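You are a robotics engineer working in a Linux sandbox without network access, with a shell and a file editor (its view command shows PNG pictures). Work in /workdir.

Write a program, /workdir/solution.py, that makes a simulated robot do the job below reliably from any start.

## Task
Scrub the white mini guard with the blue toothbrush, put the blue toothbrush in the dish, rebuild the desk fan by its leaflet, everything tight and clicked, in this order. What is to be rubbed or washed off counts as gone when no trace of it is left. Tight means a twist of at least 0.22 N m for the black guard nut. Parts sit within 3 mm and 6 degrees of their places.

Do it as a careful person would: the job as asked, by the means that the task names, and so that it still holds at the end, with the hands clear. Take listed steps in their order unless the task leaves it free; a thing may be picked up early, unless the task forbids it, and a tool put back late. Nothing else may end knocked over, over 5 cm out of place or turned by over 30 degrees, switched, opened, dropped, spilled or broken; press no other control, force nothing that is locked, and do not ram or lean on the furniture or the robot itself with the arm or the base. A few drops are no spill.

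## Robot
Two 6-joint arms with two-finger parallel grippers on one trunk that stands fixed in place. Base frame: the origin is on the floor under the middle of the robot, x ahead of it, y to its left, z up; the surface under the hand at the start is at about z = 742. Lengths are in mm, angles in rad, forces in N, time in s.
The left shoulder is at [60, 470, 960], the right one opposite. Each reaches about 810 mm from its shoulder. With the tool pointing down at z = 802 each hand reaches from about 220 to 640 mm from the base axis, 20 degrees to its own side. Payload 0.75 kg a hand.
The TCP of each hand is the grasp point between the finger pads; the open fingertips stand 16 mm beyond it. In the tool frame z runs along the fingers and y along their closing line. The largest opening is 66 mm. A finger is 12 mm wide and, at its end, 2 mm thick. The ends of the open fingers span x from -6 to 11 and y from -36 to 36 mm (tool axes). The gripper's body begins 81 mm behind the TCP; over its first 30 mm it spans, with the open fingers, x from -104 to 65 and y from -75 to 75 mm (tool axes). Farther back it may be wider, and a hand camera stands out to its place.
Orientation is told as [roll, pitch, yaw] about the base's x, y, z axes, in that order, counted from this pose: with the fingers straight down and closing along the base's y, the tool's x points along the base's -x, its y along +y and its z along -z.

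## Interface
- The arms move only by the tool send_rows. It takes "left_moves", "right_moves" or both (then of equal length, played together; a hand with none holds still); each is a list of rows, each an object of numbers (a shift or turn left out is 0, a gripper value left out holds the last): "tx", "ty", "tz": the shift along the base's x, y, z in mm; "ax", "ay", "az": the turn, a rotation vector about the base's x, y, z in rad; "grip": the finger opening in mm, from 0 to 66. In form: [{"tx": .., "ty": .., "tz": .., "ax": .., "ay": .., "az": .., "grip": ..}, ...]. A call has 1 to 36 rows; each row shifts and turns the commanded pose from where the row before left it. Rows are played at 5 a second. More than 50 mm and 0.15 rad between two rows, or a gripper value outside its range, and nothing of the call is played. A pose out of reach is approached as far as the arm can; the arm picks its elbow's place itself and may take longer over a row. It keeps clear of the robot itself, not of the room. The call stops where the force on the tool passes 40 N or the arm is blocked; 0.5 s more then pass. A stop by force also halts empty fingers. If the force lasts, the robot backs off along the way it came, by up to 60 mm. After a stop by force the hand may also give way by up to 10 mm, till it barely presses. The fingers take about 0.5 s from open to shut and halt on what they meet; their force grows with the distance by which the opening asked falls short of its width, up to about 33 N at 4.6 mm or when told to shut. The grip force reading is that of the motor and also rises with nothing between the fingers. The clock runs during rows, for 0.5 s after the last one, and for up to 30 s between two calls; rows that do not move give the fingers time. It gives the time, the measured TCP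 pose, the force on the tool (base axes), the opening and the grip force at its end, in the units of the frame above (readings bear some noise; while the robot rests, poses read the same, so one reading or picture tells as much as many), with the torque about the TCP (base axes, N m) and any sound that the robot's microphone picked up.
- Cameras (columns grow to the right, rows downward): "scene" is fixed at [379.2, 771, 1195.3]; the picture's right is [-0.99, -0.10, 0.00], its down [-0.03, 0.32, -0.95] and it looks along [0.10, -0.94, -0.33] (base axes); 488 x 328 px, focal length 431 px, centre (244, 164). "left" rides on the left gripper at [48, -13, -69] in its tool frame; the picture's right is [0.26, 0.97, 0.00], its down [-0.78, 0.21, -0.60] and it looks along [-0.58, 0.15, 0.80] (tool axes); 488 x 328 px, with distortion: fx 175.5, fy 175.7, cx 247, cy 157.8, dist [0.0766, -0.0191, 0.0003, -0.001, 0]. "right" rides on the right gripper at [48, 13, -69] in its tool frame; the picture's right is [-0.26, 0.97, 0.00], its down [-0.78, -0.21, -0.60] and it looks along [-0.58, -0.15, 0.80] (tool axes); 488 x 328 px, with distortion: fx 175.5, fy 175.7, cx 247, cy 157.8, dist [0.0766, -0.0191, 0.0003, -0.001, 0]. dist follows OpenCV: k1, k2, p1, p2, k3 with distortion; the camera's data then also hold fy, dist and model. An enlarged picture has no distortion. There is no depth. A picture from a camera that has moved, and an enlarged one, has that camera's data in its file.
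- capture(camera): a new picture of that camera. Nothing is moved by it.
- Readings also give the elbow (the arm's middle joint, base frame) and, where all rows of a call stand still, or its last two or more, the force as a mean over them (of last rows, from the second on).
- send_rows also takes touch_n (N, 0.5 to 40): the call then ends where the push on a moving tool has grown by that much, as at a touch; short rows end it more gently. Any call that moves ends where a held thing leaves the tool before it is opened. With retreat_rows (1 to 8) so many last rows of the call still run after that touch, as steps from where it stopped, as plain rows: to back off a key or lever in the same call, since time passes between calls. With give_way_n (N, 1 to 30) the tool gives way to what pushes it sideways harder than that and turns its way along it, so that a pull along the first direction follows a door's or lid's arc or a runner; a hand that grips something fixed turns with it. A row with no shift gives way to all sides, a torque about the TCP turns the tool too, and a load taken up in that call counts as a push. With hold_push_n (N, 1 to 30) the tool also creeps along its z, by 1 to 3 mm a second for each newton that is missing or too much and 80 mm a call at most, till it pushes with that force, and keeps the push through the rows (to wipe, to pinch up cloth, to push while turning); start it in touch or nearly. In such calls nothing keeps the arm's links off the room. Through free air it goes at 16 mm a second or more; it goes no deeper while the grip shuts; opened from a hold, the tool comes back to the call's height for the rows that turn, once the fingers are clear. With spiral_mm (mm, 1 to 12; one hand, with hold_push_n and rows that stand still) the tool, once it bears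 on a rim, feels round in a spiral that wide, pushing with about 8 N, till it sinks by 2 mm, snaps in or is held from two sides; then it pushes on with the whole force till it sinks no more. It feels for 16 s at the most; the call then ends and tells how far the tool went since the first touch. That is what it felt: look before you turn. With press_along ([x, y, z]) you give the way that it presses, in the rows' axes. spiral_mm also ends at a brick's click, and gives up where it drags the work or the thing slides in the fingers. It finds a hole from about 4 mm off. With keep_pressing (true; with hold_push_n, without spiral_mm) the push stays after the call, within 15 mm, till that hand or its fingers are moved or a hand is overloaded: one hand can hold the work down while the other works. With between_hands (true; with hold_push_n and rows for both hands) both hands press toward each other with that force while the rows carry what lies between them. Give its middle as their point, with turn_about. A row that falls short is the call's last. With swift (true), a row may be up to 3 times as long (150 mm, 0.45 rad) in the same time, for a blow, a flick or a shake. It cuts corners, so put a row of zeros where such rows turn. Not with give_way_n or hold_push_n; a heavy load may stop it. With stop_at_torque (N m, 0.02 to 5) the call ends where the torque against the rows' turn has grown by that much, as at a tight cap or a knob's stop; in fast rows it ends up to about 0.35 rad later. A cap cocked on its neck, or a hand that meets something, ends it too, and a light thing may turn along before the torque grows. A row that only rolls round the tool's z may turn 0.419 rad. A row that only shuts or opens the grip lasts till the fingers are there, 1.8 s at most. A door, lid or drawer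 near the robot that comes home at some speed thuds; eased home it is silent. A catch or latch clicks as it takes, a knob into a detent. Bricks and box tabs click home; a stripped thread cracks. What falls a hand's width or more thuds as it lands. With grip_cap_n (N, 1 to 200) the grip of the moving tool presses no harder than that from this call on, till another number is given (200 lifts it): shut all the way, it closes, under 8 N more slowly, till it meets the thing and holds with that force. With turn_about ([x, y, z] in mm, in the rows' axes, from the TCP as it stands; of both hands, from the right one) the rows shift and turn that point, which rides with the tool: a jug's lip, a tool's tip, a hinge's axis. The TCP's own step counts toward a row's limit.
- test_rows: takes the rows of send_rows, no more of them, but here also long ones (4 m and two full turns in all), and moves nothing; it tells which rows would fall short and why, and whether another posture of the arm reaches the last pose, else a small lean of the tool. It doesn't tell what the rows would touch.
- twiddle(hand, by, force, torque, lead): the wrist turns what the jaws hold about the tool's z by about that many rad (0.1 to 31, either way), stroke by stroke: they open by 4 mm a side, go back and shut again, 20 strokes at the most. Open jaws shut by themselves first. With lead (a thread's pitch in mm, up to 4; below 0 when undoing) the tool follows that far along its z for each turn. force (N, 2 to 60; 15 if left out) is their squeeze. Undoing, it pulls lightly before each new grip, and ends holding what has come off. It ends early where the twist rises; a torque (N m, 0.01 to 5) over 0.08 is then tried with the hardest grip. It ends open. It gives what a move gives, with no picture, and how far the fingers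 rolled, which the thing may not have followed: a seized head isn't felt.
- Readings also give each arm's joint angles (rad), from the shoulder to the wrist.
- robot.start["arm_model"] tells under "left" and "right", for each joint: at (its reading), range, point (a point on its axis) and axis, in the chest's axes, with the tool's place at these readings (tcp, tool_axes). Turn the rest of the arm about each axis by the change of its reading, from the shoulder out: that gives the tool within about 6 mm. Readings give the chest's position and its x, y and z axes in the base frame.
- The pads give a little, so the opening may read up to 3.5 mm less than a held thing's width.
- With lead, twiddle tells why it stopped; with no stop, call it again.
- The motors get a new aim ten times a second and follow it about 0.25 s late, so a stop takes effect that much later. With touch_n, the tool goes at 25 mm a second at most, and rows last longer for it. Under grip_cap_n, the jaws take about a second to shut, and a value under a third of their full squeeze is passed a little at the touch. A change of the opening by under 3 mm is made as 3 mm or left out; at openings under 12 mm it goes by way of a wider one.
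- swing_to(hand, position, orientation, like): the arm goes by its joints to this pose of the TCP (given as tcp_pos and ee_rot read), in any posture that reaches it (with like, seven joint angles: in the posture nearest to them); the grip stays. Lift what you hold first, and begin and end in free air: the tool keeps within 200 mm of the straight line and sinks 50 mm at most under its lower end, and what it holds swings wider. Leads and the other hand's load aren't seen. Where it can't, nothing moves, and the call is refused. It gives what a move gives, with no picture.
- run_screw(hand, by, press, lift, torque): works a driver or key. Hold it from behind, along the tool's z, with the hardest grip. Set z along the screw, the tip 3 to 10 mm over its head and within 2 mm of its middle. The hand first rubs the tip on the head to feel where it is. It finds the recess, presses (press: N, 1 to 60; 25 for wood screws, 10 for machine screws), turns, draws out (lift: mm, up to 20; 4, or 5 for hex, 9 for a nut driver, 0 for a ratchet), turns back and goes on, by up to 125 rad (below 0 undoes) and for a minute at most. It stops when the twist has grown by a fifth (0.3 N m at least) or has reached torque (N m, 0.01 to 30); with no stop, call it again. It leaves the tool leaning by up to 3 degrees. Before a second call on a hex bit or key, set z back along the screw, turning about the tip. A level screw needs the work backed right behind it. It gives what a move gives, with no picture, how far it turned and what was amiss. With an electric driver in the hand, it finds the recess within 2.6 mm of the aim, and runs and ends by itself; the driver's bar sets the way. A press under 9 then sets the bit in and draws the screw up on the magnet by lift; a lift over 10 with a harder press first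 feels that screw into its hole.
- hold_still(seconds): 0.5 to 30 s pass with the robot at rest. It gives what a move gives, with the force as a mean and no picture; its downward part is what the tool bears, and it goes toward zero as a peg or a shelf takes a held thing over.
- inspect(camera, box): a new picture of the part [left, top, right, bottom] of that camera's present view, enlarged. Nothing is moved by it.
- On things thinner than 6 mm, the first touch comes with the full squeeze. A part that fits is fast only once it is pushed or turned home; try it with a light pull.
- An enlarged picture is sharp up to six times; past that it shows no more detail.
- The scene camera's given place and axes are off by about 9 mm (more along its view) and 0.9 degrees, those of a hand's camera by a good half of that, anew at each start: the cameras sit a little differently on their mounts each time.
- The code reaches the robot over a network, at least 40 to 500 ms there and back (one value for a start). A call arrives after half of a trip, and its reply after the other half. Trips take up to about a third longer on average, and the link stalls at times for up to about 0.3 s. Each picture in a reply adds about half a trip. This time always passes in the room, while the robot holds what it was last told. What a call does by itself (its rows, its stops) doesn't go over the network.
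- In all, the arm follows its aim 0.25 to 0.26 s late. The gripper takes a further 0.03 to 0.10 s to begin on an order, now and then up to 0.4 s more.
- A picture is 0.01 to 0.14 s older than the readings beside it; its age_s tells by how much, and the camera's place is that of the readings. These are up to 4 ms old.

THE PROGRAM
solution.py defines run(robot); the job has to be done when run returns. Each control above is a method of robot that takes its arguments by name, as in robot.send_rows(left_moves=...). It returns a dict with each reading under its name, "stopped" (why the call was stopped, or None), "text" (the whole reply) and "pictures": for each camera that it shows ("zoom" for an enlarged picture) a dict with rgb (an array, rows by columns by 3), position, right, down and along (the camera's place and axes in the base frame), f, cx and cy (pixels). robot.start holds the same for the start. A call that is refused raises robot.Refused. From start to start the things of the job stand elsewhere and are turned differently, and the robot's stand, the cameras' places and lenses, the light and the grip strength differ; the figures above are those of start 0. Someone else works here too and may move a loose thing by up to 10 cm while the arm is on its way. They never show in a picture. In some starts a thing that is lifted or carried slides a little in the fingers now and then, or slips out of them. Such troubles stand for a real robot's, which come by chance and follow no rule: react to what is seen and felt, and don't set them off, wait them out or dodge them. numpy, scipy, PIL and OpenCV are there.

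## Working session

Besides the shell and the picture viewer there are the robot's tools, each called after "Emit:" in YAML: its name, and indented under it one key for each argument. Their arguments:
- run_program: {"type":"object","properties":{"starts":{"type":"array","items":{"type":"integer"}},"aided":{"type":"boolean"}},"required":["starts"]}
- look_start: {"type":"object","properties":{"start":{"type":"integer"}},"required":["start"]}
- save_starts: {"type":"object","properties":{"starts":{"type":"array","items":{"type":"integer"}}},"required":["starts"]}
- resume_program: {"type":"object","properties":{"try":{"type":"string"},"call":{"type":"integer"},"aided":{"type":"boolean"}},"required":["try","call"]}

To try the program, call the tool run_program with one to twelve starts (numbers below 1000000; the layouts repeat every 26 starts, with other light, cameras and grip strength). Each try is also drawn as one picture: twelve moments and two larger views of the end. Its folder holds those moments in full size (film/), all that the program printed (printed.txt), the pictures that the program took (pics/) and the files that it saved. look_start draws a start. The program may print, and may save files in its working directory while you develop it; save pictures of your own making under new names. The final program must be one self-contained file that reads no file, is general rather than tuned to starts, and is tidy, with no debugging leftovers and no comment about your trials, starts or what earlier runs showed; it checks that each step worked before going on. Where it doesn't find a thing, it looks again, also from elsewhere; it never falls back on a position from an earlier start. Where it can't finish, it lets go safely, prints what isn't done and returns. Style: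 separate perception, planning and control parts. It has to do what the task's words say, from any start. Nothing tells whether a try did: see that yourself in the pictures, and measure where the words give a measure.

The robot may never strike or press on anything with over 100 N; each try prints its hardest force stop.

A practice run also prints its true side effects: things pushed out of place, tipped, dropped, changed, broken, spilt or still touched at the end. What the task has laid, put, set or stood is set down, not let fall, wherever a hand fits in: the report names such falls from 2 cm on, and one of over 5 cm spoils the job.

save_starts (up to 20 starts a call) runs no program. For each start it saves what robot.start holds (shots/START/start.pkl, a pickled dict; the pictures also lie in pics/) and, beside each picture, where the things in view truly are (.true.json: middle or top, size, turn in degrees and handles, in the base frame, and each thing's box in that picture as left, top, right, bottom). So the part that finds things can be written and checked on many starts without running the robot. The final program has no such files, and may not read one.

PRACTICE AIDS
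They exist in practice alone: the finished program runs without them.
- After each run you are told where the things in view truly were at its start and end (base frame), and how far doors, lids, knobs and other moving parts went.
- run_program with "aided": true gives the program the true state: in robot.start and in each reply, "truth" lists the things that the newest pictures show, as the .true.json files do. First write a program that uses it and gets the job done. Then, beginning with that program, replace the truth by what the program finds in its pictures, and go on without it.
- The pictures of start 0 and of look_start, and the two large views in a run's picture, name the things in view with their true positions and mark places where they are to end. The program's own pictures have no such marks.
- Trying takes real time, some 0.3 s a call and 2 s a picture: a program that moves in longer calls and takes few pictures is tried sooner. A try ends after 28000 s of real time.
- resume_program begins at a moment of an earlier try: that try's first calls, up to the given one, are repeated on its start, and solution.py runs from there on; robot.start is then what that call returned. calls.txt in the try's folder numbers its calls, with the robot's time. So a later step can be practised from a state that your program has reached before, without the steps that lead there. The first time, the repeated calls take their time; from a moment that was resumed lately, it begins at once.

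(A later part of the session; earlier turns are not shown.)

```bash
cd /workdir && cat src/50_plan.py
```

```text
# ======================================================================
# Planning: postures and routes
# ======================================================================

class Trouble(Exception):
    """A step did not go as planned; it may be tried again."""


REACH = 596.0
ROUTE_MARGIN = 22.0


@functools.lru_cache(maxsize=None)
def hand_points(opening):
    """Points on the gripper's surface, in the tool frame."""
    points = [(x, s * (opening / 2 + y), z) for s in BOTH
              for z, back, front, thick in ((16, -3, 8, 2), (8, -6, 10, 6), (0, -9, 13, 10), (-20, -17, 19, 16), (-44, -27, 27, 24))
              for x, y in ((back, 0), (front, 0), (back / 2, thick), (front / 2, thick))]
    points += [(s * x, y, z) for s in BOTH for x, z in ((18, -75), (30, -95)) for y in (-75, -45, -15, 15, 45, 75)]
    points += [(x, s * 24, z) for s in BOTH for x, z in ((50, -68), (65, -79), (65, -95), (-55, -92), (-82, -92), (-106, -92), (-114, -135))]
    return np.vstack([points] + [38 * spokes(6) + z * UP for z in (-130, -175, -225)])


def strain(kin, T):
    """How awkward a tool pose is for an arm; infinite if the arm can't take it."""
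    stretch = math.hypot(*kin.wrist(T))
    if stretch > REACH + 4:
        return math.inf
    q = kin.joints(T)
    wrist_bend = q[4] * (1.0 if abs(q[3]) < math.pi / 2 else abs(math.sin(q[3])))
    if (q < kin.LOW).any() or (q > kin.HIGH).any() or wrist_bend < kin.LOW[4]:
        return math.inf
    excess = np.maximum(0, [(stretch - 550) / 28, (stretch - 593) / 2.5, (q[1] - 1.15) / 0.015, (0.5 - wrist_bend) / 0.2])
    return excess @ excess + 0.15 * (q[3] ** 2 + q[5] ** 2)


def crowding(points, solids, wanted=12.0):
    """A cost that grows as the points come nearer to the solids than is wanted."""
    return float(((np.maximum(0, wanted - gaps(points, solids)) / wanted) ** 3).sum()) * 12


def posture_cost(kin, T, opening, solids, floor):
    """The cost of bringing the hand to T along its fingers and of lifting it from there."""
    if (cost := strain(kin, T)) == math.inf or (cost := max(cost, strain(kin, raised(T, 25)))) == math.inf:
        return math.inf
    points = apply(T, hand_points(opening))
    fingers = hand_points(opening)[:, 2] > -50
    if points[fingers, 2].min() < floor + 1 or points[~fingers, 2].min() < floor + 12:
        return math.inf
    tight = crowding(np.vstack([points, points - 30 * T[:3, 2]]), solids)
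    return math.inf if tight > 12 and gaps(points, solids).min() < -0.5 else cost + tight


def within_reach(kin, T, slack=0.5):
    """T, drawn in level toward the shoulder if the arm is too short for it, and tilted if the wrist can't bend so far."""
    wrist = kin.wrist(T)
    share = math.sqrt(max(0.0, (REACH + slack) ** 2 - wrist[2] ** 2)) / norm(wrist[:2])
    q = kin.joints(shifted(T, wrist * [1, 1, 0] * min(0.0, share - 1)))
    q[4] = min(q[4], kin.HIGH[4] + 0.02)
    return kin.forward(q)


def vertical(kin, T, z):
    """Poses from T up to the height z."""
    return [within_reach(kin, P) for P in [T] + between(T, raised(T, max(0.0, z - T[2, 3])), 10, 1)]


def sweep(kin, A, B):
    """Poses from A to B that keep a held thing level if the wrist allows it, whichever way it has to turn."""
    def split(T):
        M = T[:3, :3] @ TOOL_DOWN
        yaw = math.atan2(M[1, 0] - M[0, 1], M[0, 0] + M[1, 1])
        return np.r_[T[:3, 3], rotvec(rot_z(-yaw) @ M), yaw]

    def poses(turn):
        count = 2 + int(max(norm(b[:3] - a[:3]) / 14, norm(b[3:6] - a[3:6]) / 0.05, abs(turn) / 0.1))
        return [within_reach(kin, pose(rot_z(v[6]) @ rot(v[3:6]) @ TOOL_DOWN, v[:3]))
                for v in np.linspace(a, np.r_[b[:6], a[6] + turn], count)]

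    a, b = split(A), split(B)
    short = wrap(b[6] - a[6])
    for turn in (short, short - math.copysign(2 * math.pi, short)):
        path = poses(turn)
        q = np.array([kin.joints(T) for T in path])
        if np.abs(np.diff(q, axis=0)).max() < 0.8 and np.abs(q[:, 3::2]).max() <= max(2.95, np.abs(q[[0, -1], 3::2]).max()):
            return path
    return [kin.forward(angles) for angles in np.linspace(kin.joints(A), kin.joints(B), 50)]


def way_out(kin, T, points, solids):
    """The pose beside T, or T itself, from which the hand can rise most freely."""
    def cost(shift):
        start = within_reach(kin, shifted(T, shift))
        path = between(T, start, 10, 1) + vertical(kin, start, TABLE_Z + 210)[1:]
        return sum(crowding(apply(P, points), solids, 9.0) for P in path) + 0.02 * norm(shift)

    nearest = np.min([gaps(apply(P, points), solids) for P in vertical(kin, T, TABLE_Z + 210)], axis=0)
    if (nearest > np.minimum(gaps(apply(T, points), solids) - 1, 6)).all():
        return T
    shifts = [np.zeros(3)] + [d * way + 3 * UP for d in (15, 35, 60, 90) for way in spokes(12)]
    return within_reach(kin, shifted(T, min(shifts, key=cost)))


def route(kin, start, goal, points, solids, floor):
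    """Legs of poses that take these points of the tool from start to goal, no higher than need be."""
    ends = [way_out(kin, T, points, solids) for T in (start, goal)]
    solids = np.vstack([solids, block((0, 1500), (-1500, 1500), floor)])
    best, legs = -math.inf, None
    for z in np.arange(min(start[2, 3], goal[2, 3], 1090), 1100, 15):
        up, down = (vertical(kin, T, z) for T in ends)
        across = sweep(kin, up[-1], down[-1])
        room = gaps(np.vstack([apply(T, points) for T in across]), solids).min()
        if room > best + 1:
            best, legs = room, [[start, up[0]], up, across, down[::-1], [down[0], goal]]
        if room >= ROUTE_MARGIN:
            break
    if best < 3:
        raise Trouble("there is no free way for the hand")
    return [leg for leg in legs if not is_near(leg[0], leg[-1], 0.5)]


def vantage(kin, target, distance, points, solids, turn=0.0, lean=0.0, aim=0.13):
    """A free tool pose from which the hand's camera sees the target, about as turned and leaning as asked."""
    def view_from(yaw, slant, far):
        R = tool_rotation(bearing(target - kin.shoulder) + yaw, slant)
        return pose(R, target - R @ (kin.mount[:3, 3] + far * unit([-aim, -0.04 * kin.sign, 1])))

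    def cost(choice):
        T = view_from(*choice)
        away = 12 * (choice[0] - turn) ** 2 + 25 * (choice[1] - lean) ** 2 + (choice[2] - distance) / 12
        return away + strain(kin, T) + 4 * crowding(apply(T, points), solids, 35.0)

    choice = min(itertools.product((turn, turn * 0.6, turn * 0.3), np.arange(-0.1, 1.0, 0.1),
                                   distance + np.array([0, 30, 70, 120])), key=cost)
    return within_reach(kin, view_from(*choice))


# ======================================================================
# Planning: which hand takes what, how, and by way of where
# ======================================================================

Hold = collections.namedtuple("Hold", "cost pose roll")
Leg = collections.namedtuple("Leg", "cost side grasp start end")
Stroke = collections.namedtuple("Stroke", "cost ends hand handle")


def alike(part, T, count):
    """The poses in which a part lies just as it does at T; so many if it is round."""
    return [T @ pose(rot_z(turn)) for turn in np.arange(0, 2 * math.pi - 0.01, part.period or 2 * math.pi / count)]


def least(holds):
    return min((hold.cost for hold in holds.values()), default=math.inf)


class Planner:
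    FERRY_COST = 7.0

    def __init__(self, bench, kins):
        self.bench, self.kins = bench, kins

    def holds(self, part, T, solids, yaws=60, sides=SIDES):
        """The best hold on a part lying at T, for each hand and grasp that has one."""
        found, poses, floor = {}, alike(part, T, yaws), self.bench.floor(T[:3, 3])
        solids = solids[gaps(apply(T, [50 * UP]), solids) < 160 + part.radius]
        for side in sides:
            for index, grasp in enumerate(part.grasps):
                costs = [posture_cost(self.kins[side], P @ grasp.tool, part.opening, solids, floor) for P in poses]
                if min(costs) < math.inf:
                    P = poses[int(np.argmin(costs))]
                    found[side, index] = Hold(min(costs) + grasp.cost / 2, P, self.kins[side].joints(P @ grasp.tool)[5])
        return found

    @staticmethod
    def best_leg(part, taking, leaving):
        """The best carry between two sets of holds; a leaning hand swings wide when it rolls."""
        best = Leg(math.inf, None, None, None, None)
        for side, index in taking.keys() & leaving.keys():
            first, last, grasp = taking[side, index], leaving[side, index], part.grasps[index]
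            cost = first.cost + last.cost + 15 * norm(grasp.tool[:2, 2]) ** 2 * max(0.0, abs(first.roll - last.roll) - 2.2) ** 2
            best = min(best, Leg(cost, side, grasp, first.pose, last.pose), key=lambda leg: leg.cost)
        return best

    def spots(self, part, solids):
        """Free places on the mat for a part, well apart, each with its cost."""
        corner, points, found = self.bench.motor.pose[:2, 3] + MAT + [[35, 20], [-110, -20]], outline(part.solids), []
        for yaw in np.arange(0, part.period or 0.1, math.pi / 6):
            poses = [self.bench.standing(p, yaw) @ part.lying for p in itertools.product(*(np.arange(a, b, 16) for a, b in corner.T))]
            room = np.array([gaps(apply(T, points), solids).min() for T in poses])
            chosen = []
            for i in np.argsort(-room):
                if room[i] > 9 and all(norm(poses[i][:2, 3] - T[:2, 3]) > 35 for T, _ in chosen):
                    chosen.append((poses[i], 25 / room[i]))
            found += chosen
        return found

    def by_way_of_mat(self, thing, seat, solids, later):
        """The best leg to a place on the mat, costed with the leg that goes on from there among `later` solids."""
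        part = thing.part
        taking, seating = self.holds(part, thing.pose, solids), self.holds(part, seat, later, sides=part.hands)
        best = self.best_leg(part, {}, {})
        for spot, cost in self.spots(part, later):
            onward = self.holds(part, spot, later, 16)
            cost += self.FERRY_COST + min(self.best_leg(part, onward, seating).cost,
                                          math.inf if later is solids else least(onward) + 2 * self.FERRY_COST)
            if cost < best.cost:
                leg = self.best_leg(part, taking, onward if later is solids else self.holds(part, spot, solids, 16))
                best = min(best, leg._replace(cost=leg.cost + cost), key=lambda leg: leg.cost)
        return best

    def next_leg(self, thing, seat):
        """The next carry that brings a thing toward its seat, and whether it ends there."""
        part, solids = thing.part, self.bench.solids(thing)
        direct = self.best_leg(part, self.holds(part, thing.pose, solids), self.holds(part, seat, solids, sides=part.hands))
        if direct.cost > self.FERRY_COST + 3:
            ferry = self.by_way_of_mat(thing, seat, solids, solids)
            if ferry.cost < direct.cost:
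                return ferry, False
        if direct.cost == math.inf:
            raise Trouble(f"no hand can bring the {part.name} to its place")
        return direct, True

    def clearing_leg(self, thing, seat, cover):
        """A carry that takes a thing out from where `cover` will overhang it; None if it can stay."""
        solids = self.bench.solids(thing)
        later = np.vstack([solids, cover])
        now, then = (least(self.holds(thing.part, thing.pose, s)) for s in (solids, later))
        above = apply(thing.pose, np.outer(np.arange(0, 200, 10), UP))
        if then < now + 3 and gaps(above, cover).min() > thing.part.radius + 20:
            return None
        leg = self.by_way_of_mat(thing, seat, solids, later)
        return leg if leg.cost < math.inf else None

    def resting_place(self, thing, side, held):
        """Where a hand can best set down a thing as it holds it now, so that it is easy to take again."""
        part, solids = thing.part, self.bench.solids(thing)

        def cost(T):
            return posture_cost(self.kins[side], T @ held, part.opening, solids, self.bench.floor(T[:3, 3]))

        if part is not BRUSH and tilt_of(thing.came_from) < 0.05 and cost(thing.came_from) < 8:
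            return thing.came_from
        options = [(extra + least(self.holds(part, spot, solids, 12, part.hands)), min(alike(part, spot, 12), key=cost))
                   for spot, extra in self.spots(part, solids)]
        lowest, place = min(((extra + cost(T), T) for extra, T in options), key=lambda o: o[0], default=(math.inf, None))
        return place if lowest < math.inf else thing.came_from

    def best_touch(self, thing, poses):
        """The hand and the one of these tool poses with which shut fingers best touch a thing; None if there is none."""
        solids, options = self.bench.solids(thing), list(itertools.product(SIDES, poses))
        costs = [10 * norm(T[:2, 2]) ** 2 + posture_cost(self.kins[side], raised(T, 8), 0, solids, TABLE_Z) for side, T in options]
        return options[int(np.argmin(costs))] if min(costs) < math.inf else None

    def pressing_touch(self, thing):
        top = apply(thing.pose, thing.part.height * UP)
        return self.best_touch(thing, [pose(tool_rotation(yaw, lean), top) @ pose(p=[-min(7.0, 2.5 + 25 * lean), 0, -16])
                                       for lean in np.arange(0, 0.8, 0.1) for yaw in np.arange(-3, 3, 0.25)])

    def rolling_touch(self, way):
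        """The touch on the brush's handle from which it can be rolled this way; None unless it lies free on the mat."""
        brush, T = self.bench.brush, self.bench.brush.pose
        body, solids = apply(T, outline(BRUSH.solids)), self.bench.solids(brush)
        if body[:, 2].max() > self.bench.floor(T[:3, 3]) + 32 or gaps(np.vstack([body, body + 9 * way]), solids).min() < 0:
            return None
        top = apply(T, BRUSH_HANDLE) + math.hypot(6.4 * T[2, 1], 4.6 * T[2, 2]) * UP - 3 * way
        return self.best_touch(brush, [pose(rot(slant * way), top) @ pinch([0, 0, 0], 0, bearing(s * way))
                                       for slant in np.arange(-0.6, 0.7, 0.15) for s in BOTH])

    def rescuing_leg(self):
        """A carry by the handle that takes the brush, however it lies, to a free place on the mat."""
        brush, solids = self.bench.brush, self.bench.solids(self.bench.brush)
        roll = roll_of(brush.pose)
        handle = dataclasses.replace(BRUSH, grasps=[
            Grasp(pose(rot([slant - roll, 0, 0]), BRUSH_HANDLE + [x, 0, 0]) @ pinch([0, 0, 0], lean, yaw, 2.5),
                  3 * lean ** 2 + 30 * slant ** 2 + abs(x) / 15)
            for x, slant, lean, yaw in itertools.product((-25, 0, 30), (-0.3, 0, 0.3), np.arange(-0.75, 0.8, 0.25), (0, math.pi))])
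        taking, best = self.holds(handle, brush.pose, solids), self.best_leg(handle, {}, {})
        spots = [(3 * extra + min(30, least(self.holds(BRUSH, spot, solids, sides=BRUSH.hands))), spot)
                 for spot, extra in self.spots(BRUSH, solids)]
        for cost, spot in sorted(spots, key=lambda option: option[0]):
            if cost + least(taking) < best.cost:
                leg = self.best_leg(handle, taking, self.holds(handle, spot @ brush_roll(roll), solids))
                best = min(best, leg._replace(cost=leg.cost + cost), key=lambda leg: leg.cost)
        if best.cost == math.inf:
            raise Trouble("no hand can get at the toothbrush")
        return best

    def scrubbing_leg(self):
        """A carry of the white guard to where it can be turned and both hands reach it well; None if it can stay."""
        guard, solids = self.bench.white, self.bench.solids(self.bench.white, self.bench.brush)
        swept = np.vstack([outline(WHITE_GUARD.solids[:5]), 123 * spokes(40) + 33 * UP])

        def cost(T):
            left, right = (norm((T[:3, 3] - kin.shoulder)[:2]) for kin in self.kins.values())
            excess = np.maximum(0, [left - 510, right - 660, 370 - T[0, 3], 2 * min(400 - T[0, 3], left - 445)])
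            return 2 * crowding(apply(T, swept), solids, 30.0) + excess @ excess / 25 ** 2

        spots = [self.bench.standing(p, yaw_of(guard.pose)) for p in itertools.product(range(320, 520, 10), range(0, 280, 10))]
        spot = min(spots, key=cost)
        if cost(guard.pose) < cost(spot) + 1.5:
            return None
        leg = self.best_leg(WHITE_GUARD, *(self.holds(WHITE_GUARD, T, solids) for T in (guard.pose, spot)))
        return leg if leg.cost < math.inf else None

    def strokes(self, place, spot, held):
        """The ways, best first, for the right hand to brush a spot on the white guard with only the bristles touching.

        They run toward the shoulder and away from it, since the arm gives way sideways.
        """
        kin, middle = self.kins["right"], apply(place, 53.5 * heading(spot) + 3.5 * UP)
        solids = np.vstack([self.bench.solids(self.bench.brush, self.bench.white), placed(WHITE_GUARD.solids[2:], place)])
        solids = solids[gaps(middle[None], solids) < 200]
        shapes = apply(held, hand_points(BRUSH.width)), outline(BRUSH.solids[:-1])
        homeward, found = bearing(kin.shoulder - middle), []
        for turn, tilt in itertools.product(np.arange(-1, 1.1, 0.25), np.arange(0.3, 0.8, 0.08)):
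            R = rot_z(homeward + turn) @ rot_y(tilt)
            ends = [pose(R, middle + 12 * s * heading(homeward) - R @ BRISTLE_TIP) for s in BOTH]
            cost = strain(kin, ends[1] @ held) + 15 * (tilt - 0.45) ** 2
            if cost < 10:
                hand, handle = (np.vstack([apply(T, points) for T in ends]) for points in shapes)
                cost += 2 * crowding(handle, solids, 18.0) + 2 * crowding(hand, solids, 8.0)
                found.append(Stroke(cost, ends, np.vstack([hand, hand + 50 * UP]), np.vstack([handle, handle + 50 * UP])))
        return sorted((stroke for stroke in found if stroke.cost < 10), key=lambda stroke: stroke.cost)

    def scrubbing_hold(self, held, spots):
        """How the left hand is to grip and turn the white guard, and the strokes for which it then leaves room.

        Clockwise turns are preferred, so that one hold after another brings all spots round.
        """
        guard, kin = self.bench.white, self.kins["left"]
        solids, floor = self.bench.solids(guard, self.bench.brush), self.bench.floor(guard.middle)
        places = {step: guard.pose @ pose(rot_z(step * math.pi / 8)) for step in range(-7, 3)}
        ways = functools.cache(lambda step, spot: self.strokes(places[step], spot, held))
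        options = []
        for half, grasp, steps in itertools.product((0, math.pi), WHITE_GUARD.grasps, (range(0, -8, -1), range(3))):
            grasp = grasp._replace(tool=pose(rot_z(half)) @ grasp.tool)
            tool, worst = guard.pose @ grasp.tool, 0.0
            for step in steps:
                before, tool = kin.joints(tool), places[step] @ grasp.tool
                worst = max(worst, posture_cost(kin, tool, WHITE_GUARD.opening, solids, floor))
                if worst > 10 or abs(kin.joints(tool)[5]) > 2.8 or np.abs(kin.joints(tool) - before).max() > 1.5:
                    break
                holder = apply(tool, hand_points(2))
                free = [next((way for way in ways(step, spot) if cdist(holder, way.handle).min() > 30
                              and cdist(holder, way.hand).min() > 44), None) for spot in spots]
                strokes = [way for way in free if way is not None]
                cost = worst + grasp.cost + 2 * step + sum(way.cost - 16 for way in strokes)
                options.append((Leg(cost, "left", grasp, guard.pose, places[step]), strokes))
        if not options:
            raise Trouble("the left hand can't hold the white guard")
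        return min(options, key=lambda option: option[0].cost)
```

```bash
cd /workdir && cat src/60_arm.py src/38_bench.py
```

```text
# ======================================================================
# Control: the arms
# ======================================================================

class Link:
    """The robot, its newest readings and the sounds that it has heard."""

    MAX_ROWS = 36

    def __init__(self, robot):
        self.robot = robot
        self.readings = robot.start
        self.sounds = []

    def call(self, name, **arguments):
        try:
            reply = getattr(self.robot, name)(**arguments)
        except self.robot.Refused as refusal:
            raise Trouble(f"the robot refused {name}: {refusal}") from refusal
        if "left_tcp_pos" in reply:
            self.readings = reply
        if reply.get("heard"):
            self.sounds.append(str(reply["heard"]))
        return reply

    def play(self, aims, rest=0, **options):
        """Sends each arm through its commanded poses; returns why that was stopped, or None."""
        rows = {arm: arm.rows(poses) for arm, poses in aims.items()}
        count = max(map(len, rows.values())) + rest
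        for queue in rows.values():
            queue += [(queue[-1][0], {})] * (count - len(queue))
        for first in range(0, count, self.MAX_ROWS):
            batch = {arm: queue[first:first + self.MAX_ROWS] for arm, queue in rows.items()}
            moves = {f"{arm.side}_moves": [row for _, row in queue] for arm, queue in batch.items()}
            stopped = self.call("send_rows", **moves, **options)["stopped"]
            if not stopped and not all(is_near(arm.read_pose, queue[-1][0], 50) for arm, queue in batch.items()):
                stopped = "it fell short"
            for arm, queue in batch.items():
                arm.note_command(queue[-1][0], stopped)
            if stopped:
                return stopped
        return None


def eased(count):
    """Shares of a way, one for each row, that start and end gently."""
    u = (np.arange(count) + 1) / count
    return 0.4 * u + 0.6 * u * u * (3 - 2 * u)


class Arm:
    """Moves one hand in true poses, making up for its joints' sag and friction."""

    STIFFNESS = np.array([43.0, 265.0, 227.0, 78.0, 37.0, 10.4])
    STEADY_BOX = [70, 0, 418, 234]

    def __init__(self, link, side):
        self.link, self.side = link, side
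        self.kin = Kinematics(side)
        self.lens = Lens(link.robot.start["pictures"][side])
        self.parking = pose(tool_rotation(0), [300, -450 * self.kin.sign, 1010])
        self.command = None
        self.adrift = True
        self.lead = np.zeros(6)
        self.load = None
        self.grasp = None

    def reading(self, name):
        return self.link.readings[f"{self.side}_{name}"]

    @property
    def read_pose(self):
        return pose(Rotation.from_euler("xyz", self.reading("ee_rot")).as_matrix() @ TOOL_DOWN, self.reading("tcp_pos"))

    @property
    def joints(self):
        return self.kin.joints(self.read_pose) + self.kin.joint_error

    @property
    def pose(self):
        return self.kin.forward(self.joints)

    @property
    def opening(self):
        return self.reading("gripper_width")

    @property
    def points(self):
        """Points on the hand and on what it holds, in the tool frame."""
        points = hand_points(round(self.opening))
        return points if self.load is None else np.vstack([points, apply(inverse(self.grasp), outline(self.load.part.solids))])

    def sag_and_band(self, q):
        """Middle and half width of the range by which a joint's aim leads it without moving it."""
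        tool, points, axes = self.kin.chain(q)
        masses = (0.8 * (points[1] + 0.7 * (points[2] - points[1])) + 0.75 * (points[2] + 0.62 * (points[3] - points[2]))
                  + 0.85 * (points[3] + 75 * tool[:3, 2]) - 2.4 * points[1])
        torque = np.cross(masses, -9.81 * UP) @ axes[1] / 1000
        return np.array([0, -2.8 * torque, -6, 0, 0, 0]) / 1000, np.array([2, 2 * abs(torque) + 0.5, 8, 3, 4, 2]) / 1000

    def anchor(self):
        """Gives the arm an aim that is known to the program, where it stands."""
        q = self.kin.joints(self.read_pose)
        aim = self.kin.forward(q + self.sag_and_band(q)[0])
        self.link.call("swing_to", hand=self.side, position=aim[:3, 3].tolist(), like=list(self.reading("joint angles")),
                       orientation=Rotation.from_matrix(aim[:3, :3] @ TOOL_DOWN).as_euler("xyz").tolist())
        self.command, self.adrift = aim, False

    def note_command(self, aim, stopped):
        """After a stop the arm's aim is only roughly known, until it is anchored again."""
        self.command = self.read_pose if stopped else aim
        self.adrift = self.adrift or bool(stopped)

    def review_command(self):
        """Near its full reach the robot leaves part of a stretch undone; in free air the elbow shows how much."""
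        q, aim, wrist = self.kin.joints(self.read_pose), self.kin.joints(self.command), self.kin.wrist(self.command)
        sag, band = self.sag_and_band(q)
        aim[2] = q[2] + sag[2] + np.clip(aim[2] - q[2] - sag[2], -1.4 * band[2], 1.4 * band[2])
        if norm(wrist) > 560:
            self.command = shifted(self.command, wrist * (norm(self.kin.wrist(self.kin.forward(aim))) / norm(wrist) - 1))

    def aims(self, joint_path):
        """Commanded poses that take the arm through these true joint angles."""
        out, before = [], self.joints
        for q in joint_path:
            sag, band = self.sag_and_band(q)
            self.lead = np.clip(self.lead + (q - before) / 0.001, -1, 1)
            out.append(self.kin.forward(q - self.kin.joint_error + sag + 0.7 * band * self.lead))
            before = q
        return out

    def rows(self, aims):
        out, before = [], self.command
        for aim in aims:
            for T in between(before, aim, 48.0, 0.145):
                step = as_played(difference(T, before))
                before = nudged(before, step)
                out.append((before, as_row(step)))
        return out

    def send(self, aims, rest=0):
        stopped = self.link.play({self: aims}, rest)
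        if stopped:
            raise Trouble(f"the {self.side} hand was stopped: {stopped}")

    def follow(self, path, speed):
        """Goes along closely spaced poses, at `speed` mm a row."""
        joints = np.array([self.kin.joints(T) for T in path])
        if np.abs(np.diff(joints, axis=0)).max() > 1.2:
            raise Trouble(f"the {self.side} wrist would have to flip")
        steps = np.maximum(norm(np.diff([T[:3, 3] for T in path], axis=0)), 230 * np.abs(np.diff(joints, axis=0)).max(1))
        way = np.r_[0, np.cumsum(steps)]
        stations = way[-1] * eased(math.ceil(way[-1] / speed) + 1)
        self.send(self.aims(np.column_stack([np.interp(stations, way, q) for q in joints.T])))

    def line(self, T, speed=12.0):
        self.follow([self.pose] + [within_reach(self.kin, P, 3) for P in between(self.pose, T, 8, 0.05)], speed)

    def settle(self, T, tolerance=0.5):
        """Eases the hand onto a pose nearby, against its joints' friction; the height matters least."""
        scale = np.array([1, 1, 0.5, 60, 60, 60])
        for slack in tolerance * np.linspace(1, 2.8, 12):
            if not is_near(T, self.pose, 28):
                raise Trouble(f"the {self.side} hand has not got to its place")
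            self.review_command()
            error = difference(T, self.pose)
            if norm((error * scale)[:3]) < slack and norm(error[3:]) < 0.024 * slack:
                return
            q = self.joints
            sag, band = self.sag_and_band(q)
            J = self.kin.jacobian(q) * scale[:, None]
            damping = np.diag([120, 60, 60, 10, 10, 10]) * (1.0 if norm((error * scale)[:3]) < 2.5 else 0.2)
            step = np.linalg.solve(J.T @ J + damping ** 2, J.T @ (error * scale))
            lead = self.kin.joints(self.command) + self.kin.joint_error - q - sag
            way = np.sign(step) * (np.abs(step) * norm(J.T) > 0.15)
            lead = np.where(way != 0, way * np.clip(way * lead + 0.08 * band, 0.55 * band, 2 * band) + step, 0.7 * lead)
            self.lead = np.clip(lead / band, -1, 1)
            self.send([self.kin.forward(q + sag + lead - self.kin.joint_error)])

    def reach(self, T, speed=8.0, tolerance=0.5):
        self.line(T, speed)
        self.settle(T, tolerance)

    def relax(self):
        """Takes the push off whatever the hand bears on."""
        self.lead[:] = 0
        self.send(self.aims([self.joints]))

    def yielding(self):
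        """How far the joints' aims must lead for each newton with which the fingertips are to press down."""
        return self.kin.jacobian(self.joints, apply(self.pose, [0, 0, 14]))[2] / -1000 / self.STIFFNESS

    def press(self, limit, done):
        """Presses straight down where the hand touches, harder and harder until `done` or the limit in N."""
        start = self.pose
        self.line(raised(start, -4), 3)
        pushed, lowered = self.yielding(), self.kin.joints(raised(self.pose, -1)) - self.joints
        aim = self.kin.joints(self.command)
        for force in np.arange(3, 1.4 * limit, 3):
            felt = self.reading("ft_force")
            if done() or felt[2] > limit or norm(felt) > 35 or norm(difference(self.pose, start)[:3]) > 5:
                break
            self.send([self.kin.forward(aim + force * (0.72 * pushed + 0.35 * lowered))])
        self.relax()

    def roll(self, angle, step, **options):
        """Turns the hand about its fingers' axis; returns why that was stopped, or None."""
        count = math.ceil(abs(angle) / step) or 1
        twist = as_played(np.r_[0, 0, 0, angle / count * self.command[:3, 2]])
        stopped = self.link.call("send_rows", **{f"{self.side}_moves": [as_row(twist)] * count}, **options)["stopped"]
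        self.note_command(nudged(self.command, count * twist), stopped)
        return stopped

    def set_fingers(self, opening, force=200):
        rows = [{"grip": float(opening)}] + [{}] * (1 if opening else 2)
        reply = self.link.call("send_rows", **{f"{self.side}_moves": rows}, grip_cap_n=force)
        self.note_command(self.command, reply["stopped"])

    def pause(self):
        self.link.call("hold_still", seconds=0.5)

    def come_to_rest(self):
        try:
            self.anchor()
        except Trouble:
            self.pause()

    def picture(self):
        return View(self.link.call("capture", camera=self.side)["pictures"][self.side], self.kin, self.opening)

    def enlarged(self, box):
        return View(self.link.call("inspect", camera=self.side, box=box)["pictures"]["zoom"], self.kin, self.opening)

    def close_up(self, point, radius):
        """An enlarged picture of what lies within the radius of a point."""
        ahead = apply(inverse(self.pose @ self.kin.mount), point)
        across = unit(np.cross([0, 1, 0], ahead))
        down = unit(np.cross(ahead, across))
        pixels = self.lens.project(ahead + radius * np.array([across, -across, down, -down]))
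        low = np.clip(pixels.min(0), 0, self.lens.size - 60)
        high = np.clip(pixels.max(0), low + 55, self.lens.size)
        return self.enlarged([int(v) for v in (*low, *high)])


def as_played(twist):
    """A row's twist, rounded as the robot rounds it."""
    return np.r_[twist[:3].round(1), twist[3:].round(4)]


def as_row(twist):
    return dict(zip(("tx", "ty", "tz", "ax", "ay", "az"), twist.tolist()))


# ======================================================================
# Perception: what lies where
# ======================================================================

@dataclasses.dataclass(eq=False)
class Thing:
    part: Part
    pose: np.ndarray = None
    came_from: np.ndarray = None
    lost: bool = False
    mounted: bool = False

    @property
    def middle(self):
        return apply(self.pose, 0.6 * self.part.height * UP)


def inside(area, points):
    return ((points[..., :2] > area[0]) & (points[..., :2] < area[1])).all(-1)


class Bench:
    """The things of the job, as they were last seen."""

    AREA = np.array([[200.0, -500.0], [870.0, 480.0]])

    def __init__(self):
        self.things = [Thing(part) for part in (MOTOR, WHITE_GUARD, TEAL_GUARD, IMPELLER, BRUSH, DISH, NUT, CAP, CAP)]
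        self.motor, self.white, self.teal, self.impeller, self.brush, self.dish, self.nut, *self.caps = self.things
        self.plane = np.array([0.0, 0.0, TABLE_Z])
        self.fixtures = np.array([ROBOT_STAND])

    def floor(self, p):
        return self.plane @ [p[0] - 500, p[1], 1]

    def standing(self, p, yaw=0.0):
        return upright([p[0], p[1], self.floor(p)], yaw)

    def solids(self, *without):
        return np.vstack([self.fixtures] + [placed(t.part.solids, t.pose) for t in self.things
                                            if t.pose is not None and t not in without])

    def on_mat(self, points):
        return self.motor.pose is None or inside(self.motor.pose[:2, 3] + MAT, points)

    def behind_motor(self, eye, points):
        """Which of these points near the table the motor hides from an eye."""
        if self.motor.pose is None:
            return np.False_
        start, ray = points - self.motor.pose[:3, 3], eye - points
        passes = [norm((start + ray * (z - start[..., 2:]) / ray[..., 2:])[..., :2]) for z in (45, 70, MOTOR_TOP)]
        return (np.min(passes, axis=0) < 48) & (start[..., 2] < 30)

    def levelled(self, part, T):
        """A measured pose, made exactly level if the part lies on the mat."""
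        foot = T @ inverse(part.lying)
        on_mat = tilt_of(foot) < 0.03 + 1.5 / part.radius and abs(foot[2, 3] - self.floor(foot[:3, 3])) < 4
        return upright(foot[:3, 3], yaw_of(foot)) @ part.lying if on_mat else T

    def best_match(self, thing, mosaic, views, allowed, fitting, best=0.23):
        """The worth and pose of the best match for a thing in a mosaic that the views bear out."""
        part, found = thing.part, None
        twins = [t.pose for t in self.things if t.part is part and t is not thing and t.pose is not None]
        yaws = np.arange(0, part.period, 6 / part.radius) if part.period else [0.0]
        for score, guess in mosaic.matches(part.pattern, yaws, 4, allowed):
            if score > max(0.52, math.sqrt(best)):
                clear = [view for view in views if not self.behind_motor(view.eye, apply(guess, part.height * UP))]
                fit = fitting(part, guess, clear or views)
                worth = score ** 2 * part.rating(fit)
                if worth > best and all(norm(difference(fit.pose, twin)[:3]) > 12 for twin in twins):
                    best, found = worth, fit.pose
        return best, found

    def find_again(self, thing, wide, narrow, area):
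        """Looks for a thing that may have been moved or dropped, even onto something; tells whether it was in the area."""
        best, rim = 0.23, thing.part.radius + 80
        for height in (0, 25, 60, 95, 130):
            mosaic = Mosaic(wide, area[0] - rim, area[1] + rim, self.plane[2] + height, self.behind_motor)
            best, found = self.best_match(thing, mosaic, narrow, functools.partial(inside, area), Part.fit_tumbled, best)
            if found is not None:
                thing.pose = found
            if best > 0.5:
                break
        return best > 0.23

    def take_stock(self, wide, narrow):
        """Finds the things that are still missing in the views of a survey."""
        mosaic = Mosaic(wide, *self.AREA, self.plane[2], self.behind_motor)
        for thing in self.things:
            if thing.pose is None:
                thing.pose = self.best_match(thing, mosaic, narrow, self.on_mat, Part.fit_standing)[1]
        return [t for t in self.things if t.pose is None]

    def furnish(self):
        """Sets the table's plane and the fixed obstacles, once every thing has been found."""
        feet = np.array([t.pose[:3, 3] for t in (self.motor, self.white, self.teal, self.impeller, self.nut)])
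        rows = np.vstack([np.column_stack([feet[:, :2] - [500, 0], np.ones(len(feet))]), 120 * np.eye(3)[:2]])
        self.plane = np.linalg.lstsq(rows, np.r_[feet[:, 2], 0, 0], rcond=None)[0]
        self.fixtures = np.vstack([ROBOT_STAND, placed(SURROUNDINGS, upright(self.motor.pose[:3, 3])),
                                   placed(BRUSH_REST, self.brush.pose)])


DUST_BINS, SPOT_WIDTH = 60, 6.7


def dustiness(view, guard):
    """For each of the white guard's spokes, how much its picture varies along it; NaN where it is hidden."""
    points = apply(guard, np.arange(45, 68, 0.5)[:, None, None] * spokes(12 * DUST_BINS) + 4 * UP)
    grey, seen = ndimage.uniform_filter(view.sample(view.log_colour, points).mean(-1), 2), view.shows(points)
    seen = seen[4:] & seen[:-4]
    change, share = (x.mean(0).reshape(DUST_BINS, -1).mean(1) for x in (np.abs(grey[4:] - grey[:-4]) * seen, seen))
    return np.where(share > 0.3, change / np.maximum(share, 0.3), math.nan)


def dust_spots(levels, threshold):
    """Angles on the white guard at which to brush, spread over each dusty arc."""
    dusty = ndimage.median_filter(levels, 5, mode="wrap") > threshold
    first, spots = int(np.argmin(dusty)), []
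    for arc, in ndimage.find_objects(ndimage.label(np.roll(dusty, -first))[0]):
        length = arc.stop - arc.start
        count = max(1, round(length / SPOT_WIDTH))
        spots += [(first + arc.start + length * (i + 0.5) / count) * 2 * math.pi / DUST_BINS for i in range(count)]
    return spots
```

```bash
cd /workdir && cat src/00_head.py src/10_geometry.py src/12_solids.py src/35_parts.py
```

```text
"""Scrub the white guard, put the toothbrush in the dish and rebuild the desk fan."""

import collections
import contextlib
import dataclasses
import functools
import itertools
import math

import cv2
import numpy as np
from scipy import ndimage, sparse
from scipy.sparse.csgraph import connected_components
from scipy.spatial import ConvexHull
from scipy.spatial.distance import cdist
from scipy.spatial.transform import Rotation


# ======================================================================
# Geometry and arm kinematics
# ======================================================================

UP = np.array([0.0, 0.0, 1.0])
TOOL_DOWN = np.diag([-1.0, 1.0, -1.0])
SIDES = ("left", "right")
TABLE_Z = 742.0
BOTH = (1, -1)


def rot_y(a):
    c, s = math.cos(a), math.sin(a)
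    return np.array([[c, 0, s], [0, 1, 0], [-s, 0, c]])


def rot_z(a):
    c, s = math.cos(a), math.sin(a)
    return np.array([[c, -s, 0], [s, c, 0], [0, 0, 1]])


def rot(vector):
    return cv2.Rodrigues(np.array(vector, float))[0]


def rotvec(R):
    return Rotation.from_matrix(R).as_rotvec()


def pose(R=None, p=(0, 0, 0)):
    T = np.eye(4)
    if R is not None:
        T[:3, :3] = R
    T[:3, 3] = p
    return T


def inverse(T):
    return pose(T[:3, :3].T, -T[:3, :3].T @ T[:3, 3])


def apply(T, points):
    return np.asarray(points, float) @ T[:3, :3].T + T[:3, 3]


def shifted(T, shift):
    return pose(T[:3, :3], T[:3, 3] + shift)


def nudged(T, twist):
    """T shifted by twist[:3] and turned about its own origin by twist[3:], in base axes."""
    return pose(rot(twist[3:]) @ T[:3, :3], T[:3, 3] + twist[:3])


def difference(A, B):
    """The twist that takes B to A."""
    return np.concatenate([A[:3, 3] - B[:3, 3], rotvec(A[:3, :3] @ B[:3, :3].T)])


def is_near(A, B, distance):
    """Whether two poses are within a distance, a turn counting as 100 mm for each radian."""
    return norm(difference(A, B) * [1, 1, 1, 100, 100, 100]) < distance


def norm(v):
    return np.linalg.norm(v, axis=-1)


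def unit(v):
    v = np.asarray(v, float)
    return v / np.maximum(np.linalg.norm(v, axis=-1, keepdims=True), 1e-9)


def wrap(angle, period=2 * math.pi):
    return (angle + period / 2) % period - period / 2


def heading(angle):
    return np.array([math.cos(angle), math.sin(angle), 0.0])


def spokes(count):
    return np.array([heading(2 * math.pi * (i + 0.5) / count) for i in range(count)])


def bearing(v):
    return math.atan2(v[1], v[0])


def yaw_of(T):
    return bearing(T[:3, 0])


def tilt_of(T):
    return math.acos(np.clip(T[2, 2], -1, 1))


def roll_of(T):
    return math.atan2(T[2, 1], T[2, 2])


def upright(p, yaw=0.0):
    return pose(rot_z(yaw), p)


def tool_rotation(yaw, lean=0.0):
    """Fingers closing level and across `yaw`, their tips leaning that way by `lean`."""
    return rot_z(yaw) @ rot_y(-lean) @ TOOL_DOWN


def pinch(point, lean, yaw=0.0, depth=0.0):
    """The tool pose whose fingertips reach `depth` beyond the point."""
    return pose(tool_rotation(yaw, lean), point) @ pose(p=[-2.5, 0, depth - 16])


PAD = pose(p=[2.5, 0, 10])


def backed(T, distance):
    """A tool pose drawn back along its fingers."""
    return shifted(T, -distance * T[:3, 2])


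def raised(T, height):
    return shifted(T, height * UP)


def between(A, B, step, turn_step):
    """Evenly spaced poses from just after A to B."""
    d = difference(B, A)
    n = max(1, math.ceil(norm(d[:3]) / step), math.ceil(norm(d[3:]) / turn_step))
    return [nudged(A, d * (i + 1) / n) for i in range(n)]


class Kinematics:
    """One arm: its nominal chain, and the joint and camera errors that calibration finds."""

    UPPER_ARM, ELBOW_SET, FOREARM, HAND = 305.85, 0.19595, 300.0, 199.8
    LOW = np.array([-3.0, -1.76, 0.1, -2.9, 0.2, -2.85])
    HIGH = np.array([3.0, 1.22, 3.0, 2.9, 2.1, 2.85])
    CAMERA_MOUNT = {"left": ([-0.5437, -0.4182, 1.2640], [47.7, -12.7, -68.7]),
                    "right": ([-0.4483, -0.5823, 1.7591], [47.7, 12.7, -68.7])}

    def __init__(self, side):
        self.sign = 1 if side == "right" else -1
        self.shoulder = np.array([60.0, -470.0 * self.sign, 960.0])
        turn, place = self.CAMERA_MOUNT[side]
        self.nominal_mount = pose(rot(turn), place)
        self.joint_error = np.zeros(6)
        self.mount_error = np.zeros(6)

    @property
    def mount(self):
        return nudged(self.nominal_mount, self.mount_error)

    def chain(self, q):
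        """The tool pose, and a point on and the direction of each joint axis."""
        s = self.sign
        waist = rot_z(s * q[0])
        elbow = self.shoulder + waist @ rot_y(q[1] + self.ELBOW_SET)[:, 2] * self.UPPER_ARM
        forearm = waist @ rot_y(q[1] + q[2])
        wrist = elbow + forearm[:, 2] * self.FOREARM
        rolled = forearm @ rot_z(s * q[3])
        tool = rolled @ rot_y(q[4]) @ rot_z(s * q[5])
        points = np.array([self.shoulder, self.shoulder, elbow, wrist, wrist, wrist])
        axes = np.array([s * UP, waist[:, 1], waist[:, 1], s * forearm[:, 2], rolled[:, 1], s * tool[:, 2]])
        return pose(tool, wrist + tool[:, 2] * self.HAND), points, axes

    def forward(self, q):
        return self.chain(q)[0]

    def jacobian(self, q, point=None):
        tool, points, axes = self.chain(q)
        point = tool[:3, 3] if point is None else point
        return np.vstack([np.cross(axes, point - points).T, axes.T])

    def wrist(self, T):
        """The wrist's place at this tool pose, from the shoulder."""
        return T[:3, 3] - T[:3, 2] * self.HAND - self.shoulder

    def joints(self, T):
        """Joint angles for a tool pose; out of reach, those of the stretched arm."""
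        s, a, b = self.sign, self.UPPER_ARM, self.FOREARM
        w = self.wrist(T)
        bend = math.acos(max(-1.0, min(1.0, (w @ w - a * a - b * b) / (2 * a * b))))
        lift = math.atan2(math.hypot(w[0], w[1]), w[2]) - math.atan2(b * math.sin(bend), a + b * math.cos(bend))
        M = (rot_z(bearing(w)) @ rot_y(lift + bend)).T @ T[:3, :3]
        return np.array([s * bearing(w), lift - self.ELBOW_SET, bend + self.ELBOW_SET,
                         s * math.atan2(M[1, 2], M[0, 2]), math.acos(max(-1.0, min(1.0, M[2, 2]))),
                         s * math.atan2(M[2, 1], -M[2, 0])])


def solid(bottom, top, x=0.0, y=0.0, half=(0, 0), r=0.0, hole=-1e6):
    """An upright prism: a rectangle of these half sizes grown by r, hollow out to `hole`."""
    return [x, y, 0.0, *half, hole, r, bottom, top]


def block(xs, ys, top):
    return solid(-50, top, sum(xs) / 2, sum(ys) / 2, ((xs[1] - xs[0]) / 2, (ys[1] - ys[0]) / 2))


def placed(solids, T):
    """Upright prisms that hold these solids once they are moved by T."""
    out = np.array(solids, float)
    half_height, slant = (out[:, 8] - out[:, 7]) / 2, norm(T[2, :2])
    middle = apply(T, np.column_stack([out[:, :2], out[:, 7] + half_height]))
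    rise = abs(T[2, 2]) * half_height + out[:, 3:5] @ np.abs(T[2, :2]) + slant * out[:, 6]
    out[:, :2], out[:, 2], out[:, 7], out[:, 8] = middle[:, :2], yaw_of(T), middle[:, 2] - rise, middle[:, 2] + rise
    return out


def outline(solids):
    """Points round the top and bottom of each solid."""
    points = []
    for x, y, _, half_x, half_y, _, r, bottom, top in solids:
        out = spokes(4 * math.ceil(0.8 + r / 16))
        points += [np.sign(out) * [half_x, half_y, 0] + r * out + [x, y, z] for z in (bottom, top)]
    return np.vstack(points)


def gaps(points, solids):
    """For each solid, its distance from the nearest of the points; negative if one is inside."""
    x, y, yaw, half_x, half_y, hole, r, bottom, top = solids.T
    dx, dy, z = points[:, :1] - x, points[:, 1:2] - y, points[:, 2:]

    def corner(a, b):
        return np.where((a > 0) & (b > 0), np.sqrt(a * a + b * b), np.maximum(a, b))

    core = corner(np.abs(dx * np.cos(yaw) + dy * np.sin(yaw)) - half_x, np.abs(dy * np.cos(yaw) - dx * np.sin(yaw)) - half_y)
    return corner(np.maximum(core - r, hole - core), np.maximum(bottom - z, z - top)).min(0)


# ======================================================================
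# Perception: the parts, each with its origin under its middle
# ======================================================================

Grasp = collections.namedtuple("Grasp", "tool cost")


@dataclasses.dataclass(eq=False)
class Part:
    name: str
    radius: float
    height: float
    period: float           # the turn after which it looks the same; 0 if it is round
    pattern: list           # marks by which it is found
    edges: np.ndarray       # edges by which it is measured
    solids: list
    grasps: tuple = ()
    width: float = 0.0      # the fingers' opening when they hold it
    opening: float = 0.0    # their opening when they come and go
    hands: tuple = SIDES    # those that may bring it to its place
    lying: np.ndarray = dataclasses.field(default_factory=pose)    # its pose on a level surface
    tumbles: tuple = (pose(),)                                     # how it may have turned over from there

    def rating(self, fit):
        """How good a fit is; a guard's rings match at any turn, so its tabs must match too."""
        return min(fit.share, fit.turn_share + 0.15) if self.period == math.pi else fit.share

    def fit_standing(self, guess, views):
        return fit_edges(self.edges, guess, views, leeway(4, 2, 0.005, 0.04 if self.period else 0.001), 10)

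    def fit_tumbled(self, guess, views):
        """The best fit if the part may lie aslant, at another height or turned over."""
        views = sorted(views, key=lambda view: -view.shows(apply(guess, self.edges[None, :, :3])).mean().round(1))[:6]
        fits = [fit_loosely(self.edges, guess @ tumble, views) for tumble in self.tumbles]
        return max([self.fit_standing(guess, views)] + fits, key=self.rating)


def round_grasps(z, depth, leans, yaws=(0.0,)):
    """Grasps across a round part; a hand that leans far forward has its camera too low to see it well."""
    return tuple(Grasp(pinch([0, 0, z], lean, yaw, depth), 3 * lean ** 2 + 30 * max(0.0, lean - 0.6))
                 for lean in leans for yaw in yaws)


MOTOR_TOP, TAB_TOP, PIN_REACH = 94.5, 38.0, 113.0
SMALL_LEANS = (-0.15, 0, 0.15, 0.3, 0.45, 0.6, 0.75)

MOTOR = Part(
    "motor", 80, 144, 2 * math.pi,
    halo(LIGHT, 0.6, 95, 36, 48, 16) + stripe(LIGHT, 0.5, 38, (62, 70, 78), 3, 22),
    np.vstack([ring(LIGHT, 41.4, MOTOR_TOP, 60, side=FAR), ring(LIGHT, 41.4, MOTOR_TOP, 32, side=NEAR),
               rod(DARK, (0, 0, MOTOR_TOP + 21), (0, 0, MOTOR_TOP + 30), 3, 4)]
              + [rod(DARK, (27 * s, 0, MOTOR_TOP + 1), (27 * s, 0, MOTOR_TOP + 6), 2.5, 2) for s in BOTH]
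              + [ring(LIGHT, 2.6, 11.5, 6, 46 * s, 46 * t) for s in BOTH for t in BOTH]),
    [solid(0, 12, half=(58, 58)), solid(0, 66, half=(22, 57)), solid(0, MOTOR_TOP, r=42),
     solid(28, 56, 52, r=12.5), solid(20, 47, 70, r=12.5), solid(9, 37, 86, r=12.5),
     solid(90, 114, r=12), solid(114, 144, r=3), solid(90, 103, half=(27, 0), r=2.5)])

WHITE_GUARD = Part(
    "white mini guard", 122, 38, math.pi,
    halo(LIGHT, 0.5, 3, 31, 44, 10) + halo(LIGHT, 0.4, 3, 19, 5, 6) + stripe(LIGHT, 0.4, 38, (-119, -108, 108, 119), 5, 17),
    np.vstack([ring(LIGHT, 37.1, 2, 48), ring(LIGHT, 100, 36, 48, wire=2.1), ring(LIGHT, 74, 6, 24, wire=1.3)]
              + [flanks(LIGHT, (x, x + 15), 9, TAB_TOP) for x in (103, -118)]
              + [rod(DARK, (PIN_REACH * s, 0, TAB_TOP), (PIN_REACH * s, 0, 46), 3, 4) for s in BOTH]
              + [ring(DARK, 3.4, 2, 8, 27 * s) for s in BOTH]),
    [solid(0, 3, r=37), solid(3, 7, r=75), solid(6, 14, r=86, hole=79), solid(10, 22, r=94, hole=87), solid(18, 38, r=102, hole=95)]
    + [solid(33, TAB_TOP, 111 * s, half=(11, 9)) for s in BOTH] + [solid(TAB_TOP, 54, PIN_REACH * s, r=3) for s in BOTH],
    tuple(Grasp(pose(rot_z(0.5 + math.pi * k / 4)) @ pose(rot_y(0.43), [100, 0, 36]) @ pinch([0, 0, 0], lean, s * math.pi / 2, 20),
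                8 * lean ** 2) for k in range(4) for s in BOTH for lean in (0, 0.25, 0.5)),
    width=2.1, opening=26)

TEAL_GUARD = Part(
    "teal front guard", 122, 46, math.pi,
    halo(TEAL, 0.4, 3, 100, 109, 16) + stripe(TEAL, 0.5, 3, (-118, -109, 109, 118), 4, 17),
    np.vstack([ring(-TEAL, 14.3, 46, 30), ring(TEAL, 100.3, 2, 48, wire=2.5), ring(TEAL, 74, 25, 16, wire=1.4)]
              + [ring(tone, r, z, 16, PIN_REACH * s, side=side) for s in BOTH
                 for tone, r, z, side in ((TEAL, 9, 4, FAR), (TEAL, 9, 0, NEAR), (-TEAL, 4.1, 4, NEAR))]),
    [solid(0, 12, r=103), solid(10, 22, r=94), solid(20, 28, r=78), solid(26, 33, r=48), solid(32, 46, r=19)]
    + [solid(0, 4, PIN_REACH * s, r=9) for s in BOTH],
    round_grasps(41, 3.5, (0, 0.3, 0.45, 0.6, 0.7, -0.6, -0.7, -0.8, -0.9, -1.0), np.arange(12) * math.pi / 12), width=36, opening=58)

IMPELLER = Part(
    "yellow impeller", 24, 40, 0,
    halo(YELLOW, 0.4, 20, 66, 84, 24) + halo(YELLOW, 0.5, 38, 10, 100, 12),
    np.vstack([ring(LIGHT, 18, 40, 24, side=NEAR), ring(DARK, 15.8, 40), ring(LIGHT, 10.1, 40, 24), ring(DARK, 3.3, 40, 12)]),
    [solid(0, 40, r=18), solid(1, 22, r=76)],
    round_grasps(33, 6, (0, 0.2, 0.4, 0.55, 0.7, 0.8, 0.9)), width=34.3, opening=56)

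NUT = Part(
    "black guard nut", 24, 14, 0,
    halo(BLACK, 0.3, 13, 17, 27, 16) + halo(BLACK, 0.15, 13, 16, 3, 8) + halo(GREY, 0.1, 13, 17, 27, 8),
    drum(BLACK, 20.8, 0, 14, 48), [solid(0, 14, r=21)],
    round_grasps(9, 2.5, SMALL_LEANS), width=40.6, opening=53)

CAP = Part(
    "orange rim cap", 12, 16, 0,
    halo(ORANGE, 0.45, 15, 4, 16) + halo(RED, 0.16, 15, 4, 16),
    drum(ORANGE, 7.9, 0, 15), [solid(0, 16, r=8)],
    round_grasps(10.5, 3, SMALL_LEANS), width=14.8, opening=26)

BRUSH_HEAD = np.array([85.0, 0.0, 8.7])
BRISTLE_TIP = np.array([94.0, 0.0, 3.0])
BRUSH_AXIS = pose(rot_y(0.08), [0, 0, 20])
BRUSH_HANDLE = np.array([-40.0, 0.0, 23.8])
BRUSH_SECTIONS = [(-92, 23.5, 1.9, 1.6), (-82, 23.6, 4.4, 3.1), (-70, 23.8, 6.0, 4.4), (-55, 23.9, 7.1, 4.8),
                  (-31, 23.8, 5.9, 4.4), (-9, 24.0, 6.9, 3.8), (10, 23.7, 5.0, 3.6), (21, 21.7, 3.5, 3.2),
                  (32, 17.3, 3.4, 2.9), (40, 14.5, 3.5, 2.9), (56, 13.8, 3.9, 2.5), (68, 13.5, 6.4, 2.5), (87, 13.3, 6.5, 2.7)]


def brush_roll(angle):
    return BRUSH_AXIS @ pose(rot([angle, 0, 0])) @ inverse(BRUSH_AXIS)


BRUSH = Part(
    "blue toothbrush", 98, 28, 2 * math.pi,
    stripe(BLUE, 0.9, 20, (-80, -60, -40, -20, 0), 3, 14) + stripe(BLUE, 0.9, 11, (45, 68, 84), 1.5, 14)
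    + marks(BLUE, 0.8, 20, [(-82, 0), (84, 0), (-42, 5), (-42, -5)], [(-106, 0), (108, 0), (42, 6), (42, -6)]),
    np.vstack([spine(BLUE, BRUSH_SECTIONS, 5), ring(BLUE, 5.5, 14, 16, 88.5)[[-3, -2, -1, 0, 1, 2]],
               ring(BLUE, 1.0, 23.2, 8, -93.3)[3:5]]),
    [solid(20, 28, x, half=(6, 0), r=6) for x in (-83, -59, -35, -11, 13)]
    + [solid(12, 23, 35, half=(6, 0), r=4), solid(11, 17, 55, half=(6, 0), r=4), solid(3, 17, 80, half=(9, 0), r=6)],
    tuple(Grasp(pinch(BRUSH_HEAD, lean, math.pi), 20 * abs(lean - 0.03)) for lean in np.arange(0.1, -0.3, -0.07)),
    width=11.0, opening=28, hands=("right",), lying=pose(rot_y(-0.11), [0, 0, -9]),
    tumbles=tuple(brush_roll(k * math.pi / 2) for k in range(4)))

DISH = Part(
    "dish", 116, 13, math.pi,
    stripe(LIGHT, 0.4, 3, (-90, -45, 0, 45, 90), 17, 35)
    + marks(LIGHT, 0.4, 3, [(99 * s, 10 * t) for s in BOTH for t in BOTH], [(119 * s, 10 * t) for s in BOTH for t in BOTH]),
    np.vstack([rod(LIGHT, (-100, 28 * s, 12), (100, 28 * s, 12), 1.3, 12) for s in BOTH]
              + [rod(LIGHT, (111 * s, -20, 12), (111 * s, 20, 12), 1.3, 5) for s in BOTH]),
    [solid(0, 3, half=(110, 27)), solid(0, 13, half=(100, 17), r=13, hole=7)])

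BRUSH_REST = [solid(0, 6, -26, half=(47, 13)), solid(0, 19, -66, half=(4, 13)), solid(0, 19, 10, half=(4, 13))]

# The leaflets and the other jobs' gear stand round the mat; both are given from the motor.
MAT = np.array([[-170.0, -185.0], [350.0, 420.0]])
SURROUNDINGS = [block((foot + step, 600), ys, 1.75 * next_step)
                for foot, ys in ((348, (-112, 316)), (196, (447, 900)))
                for step, next_step in itertools.pairwise((0, 15, 35, 60, 85, 115, 160))]
SURROUNDINGS += [block((-170, 55), (432, 900), 30), solid(0, 9, 120, 467, r=35), solid(0, 68, 120, 467, r=27),
                 solid(0, 150, 120, 467, r=12), block((-60, 600), (570, 900), 105),
                 block((-10, 600), (-900, -210), 10), block((-10, 600), (-900, -360), 80)]
ROBOT_STAND = block((-300, 182), (-700, 700), 835)
```

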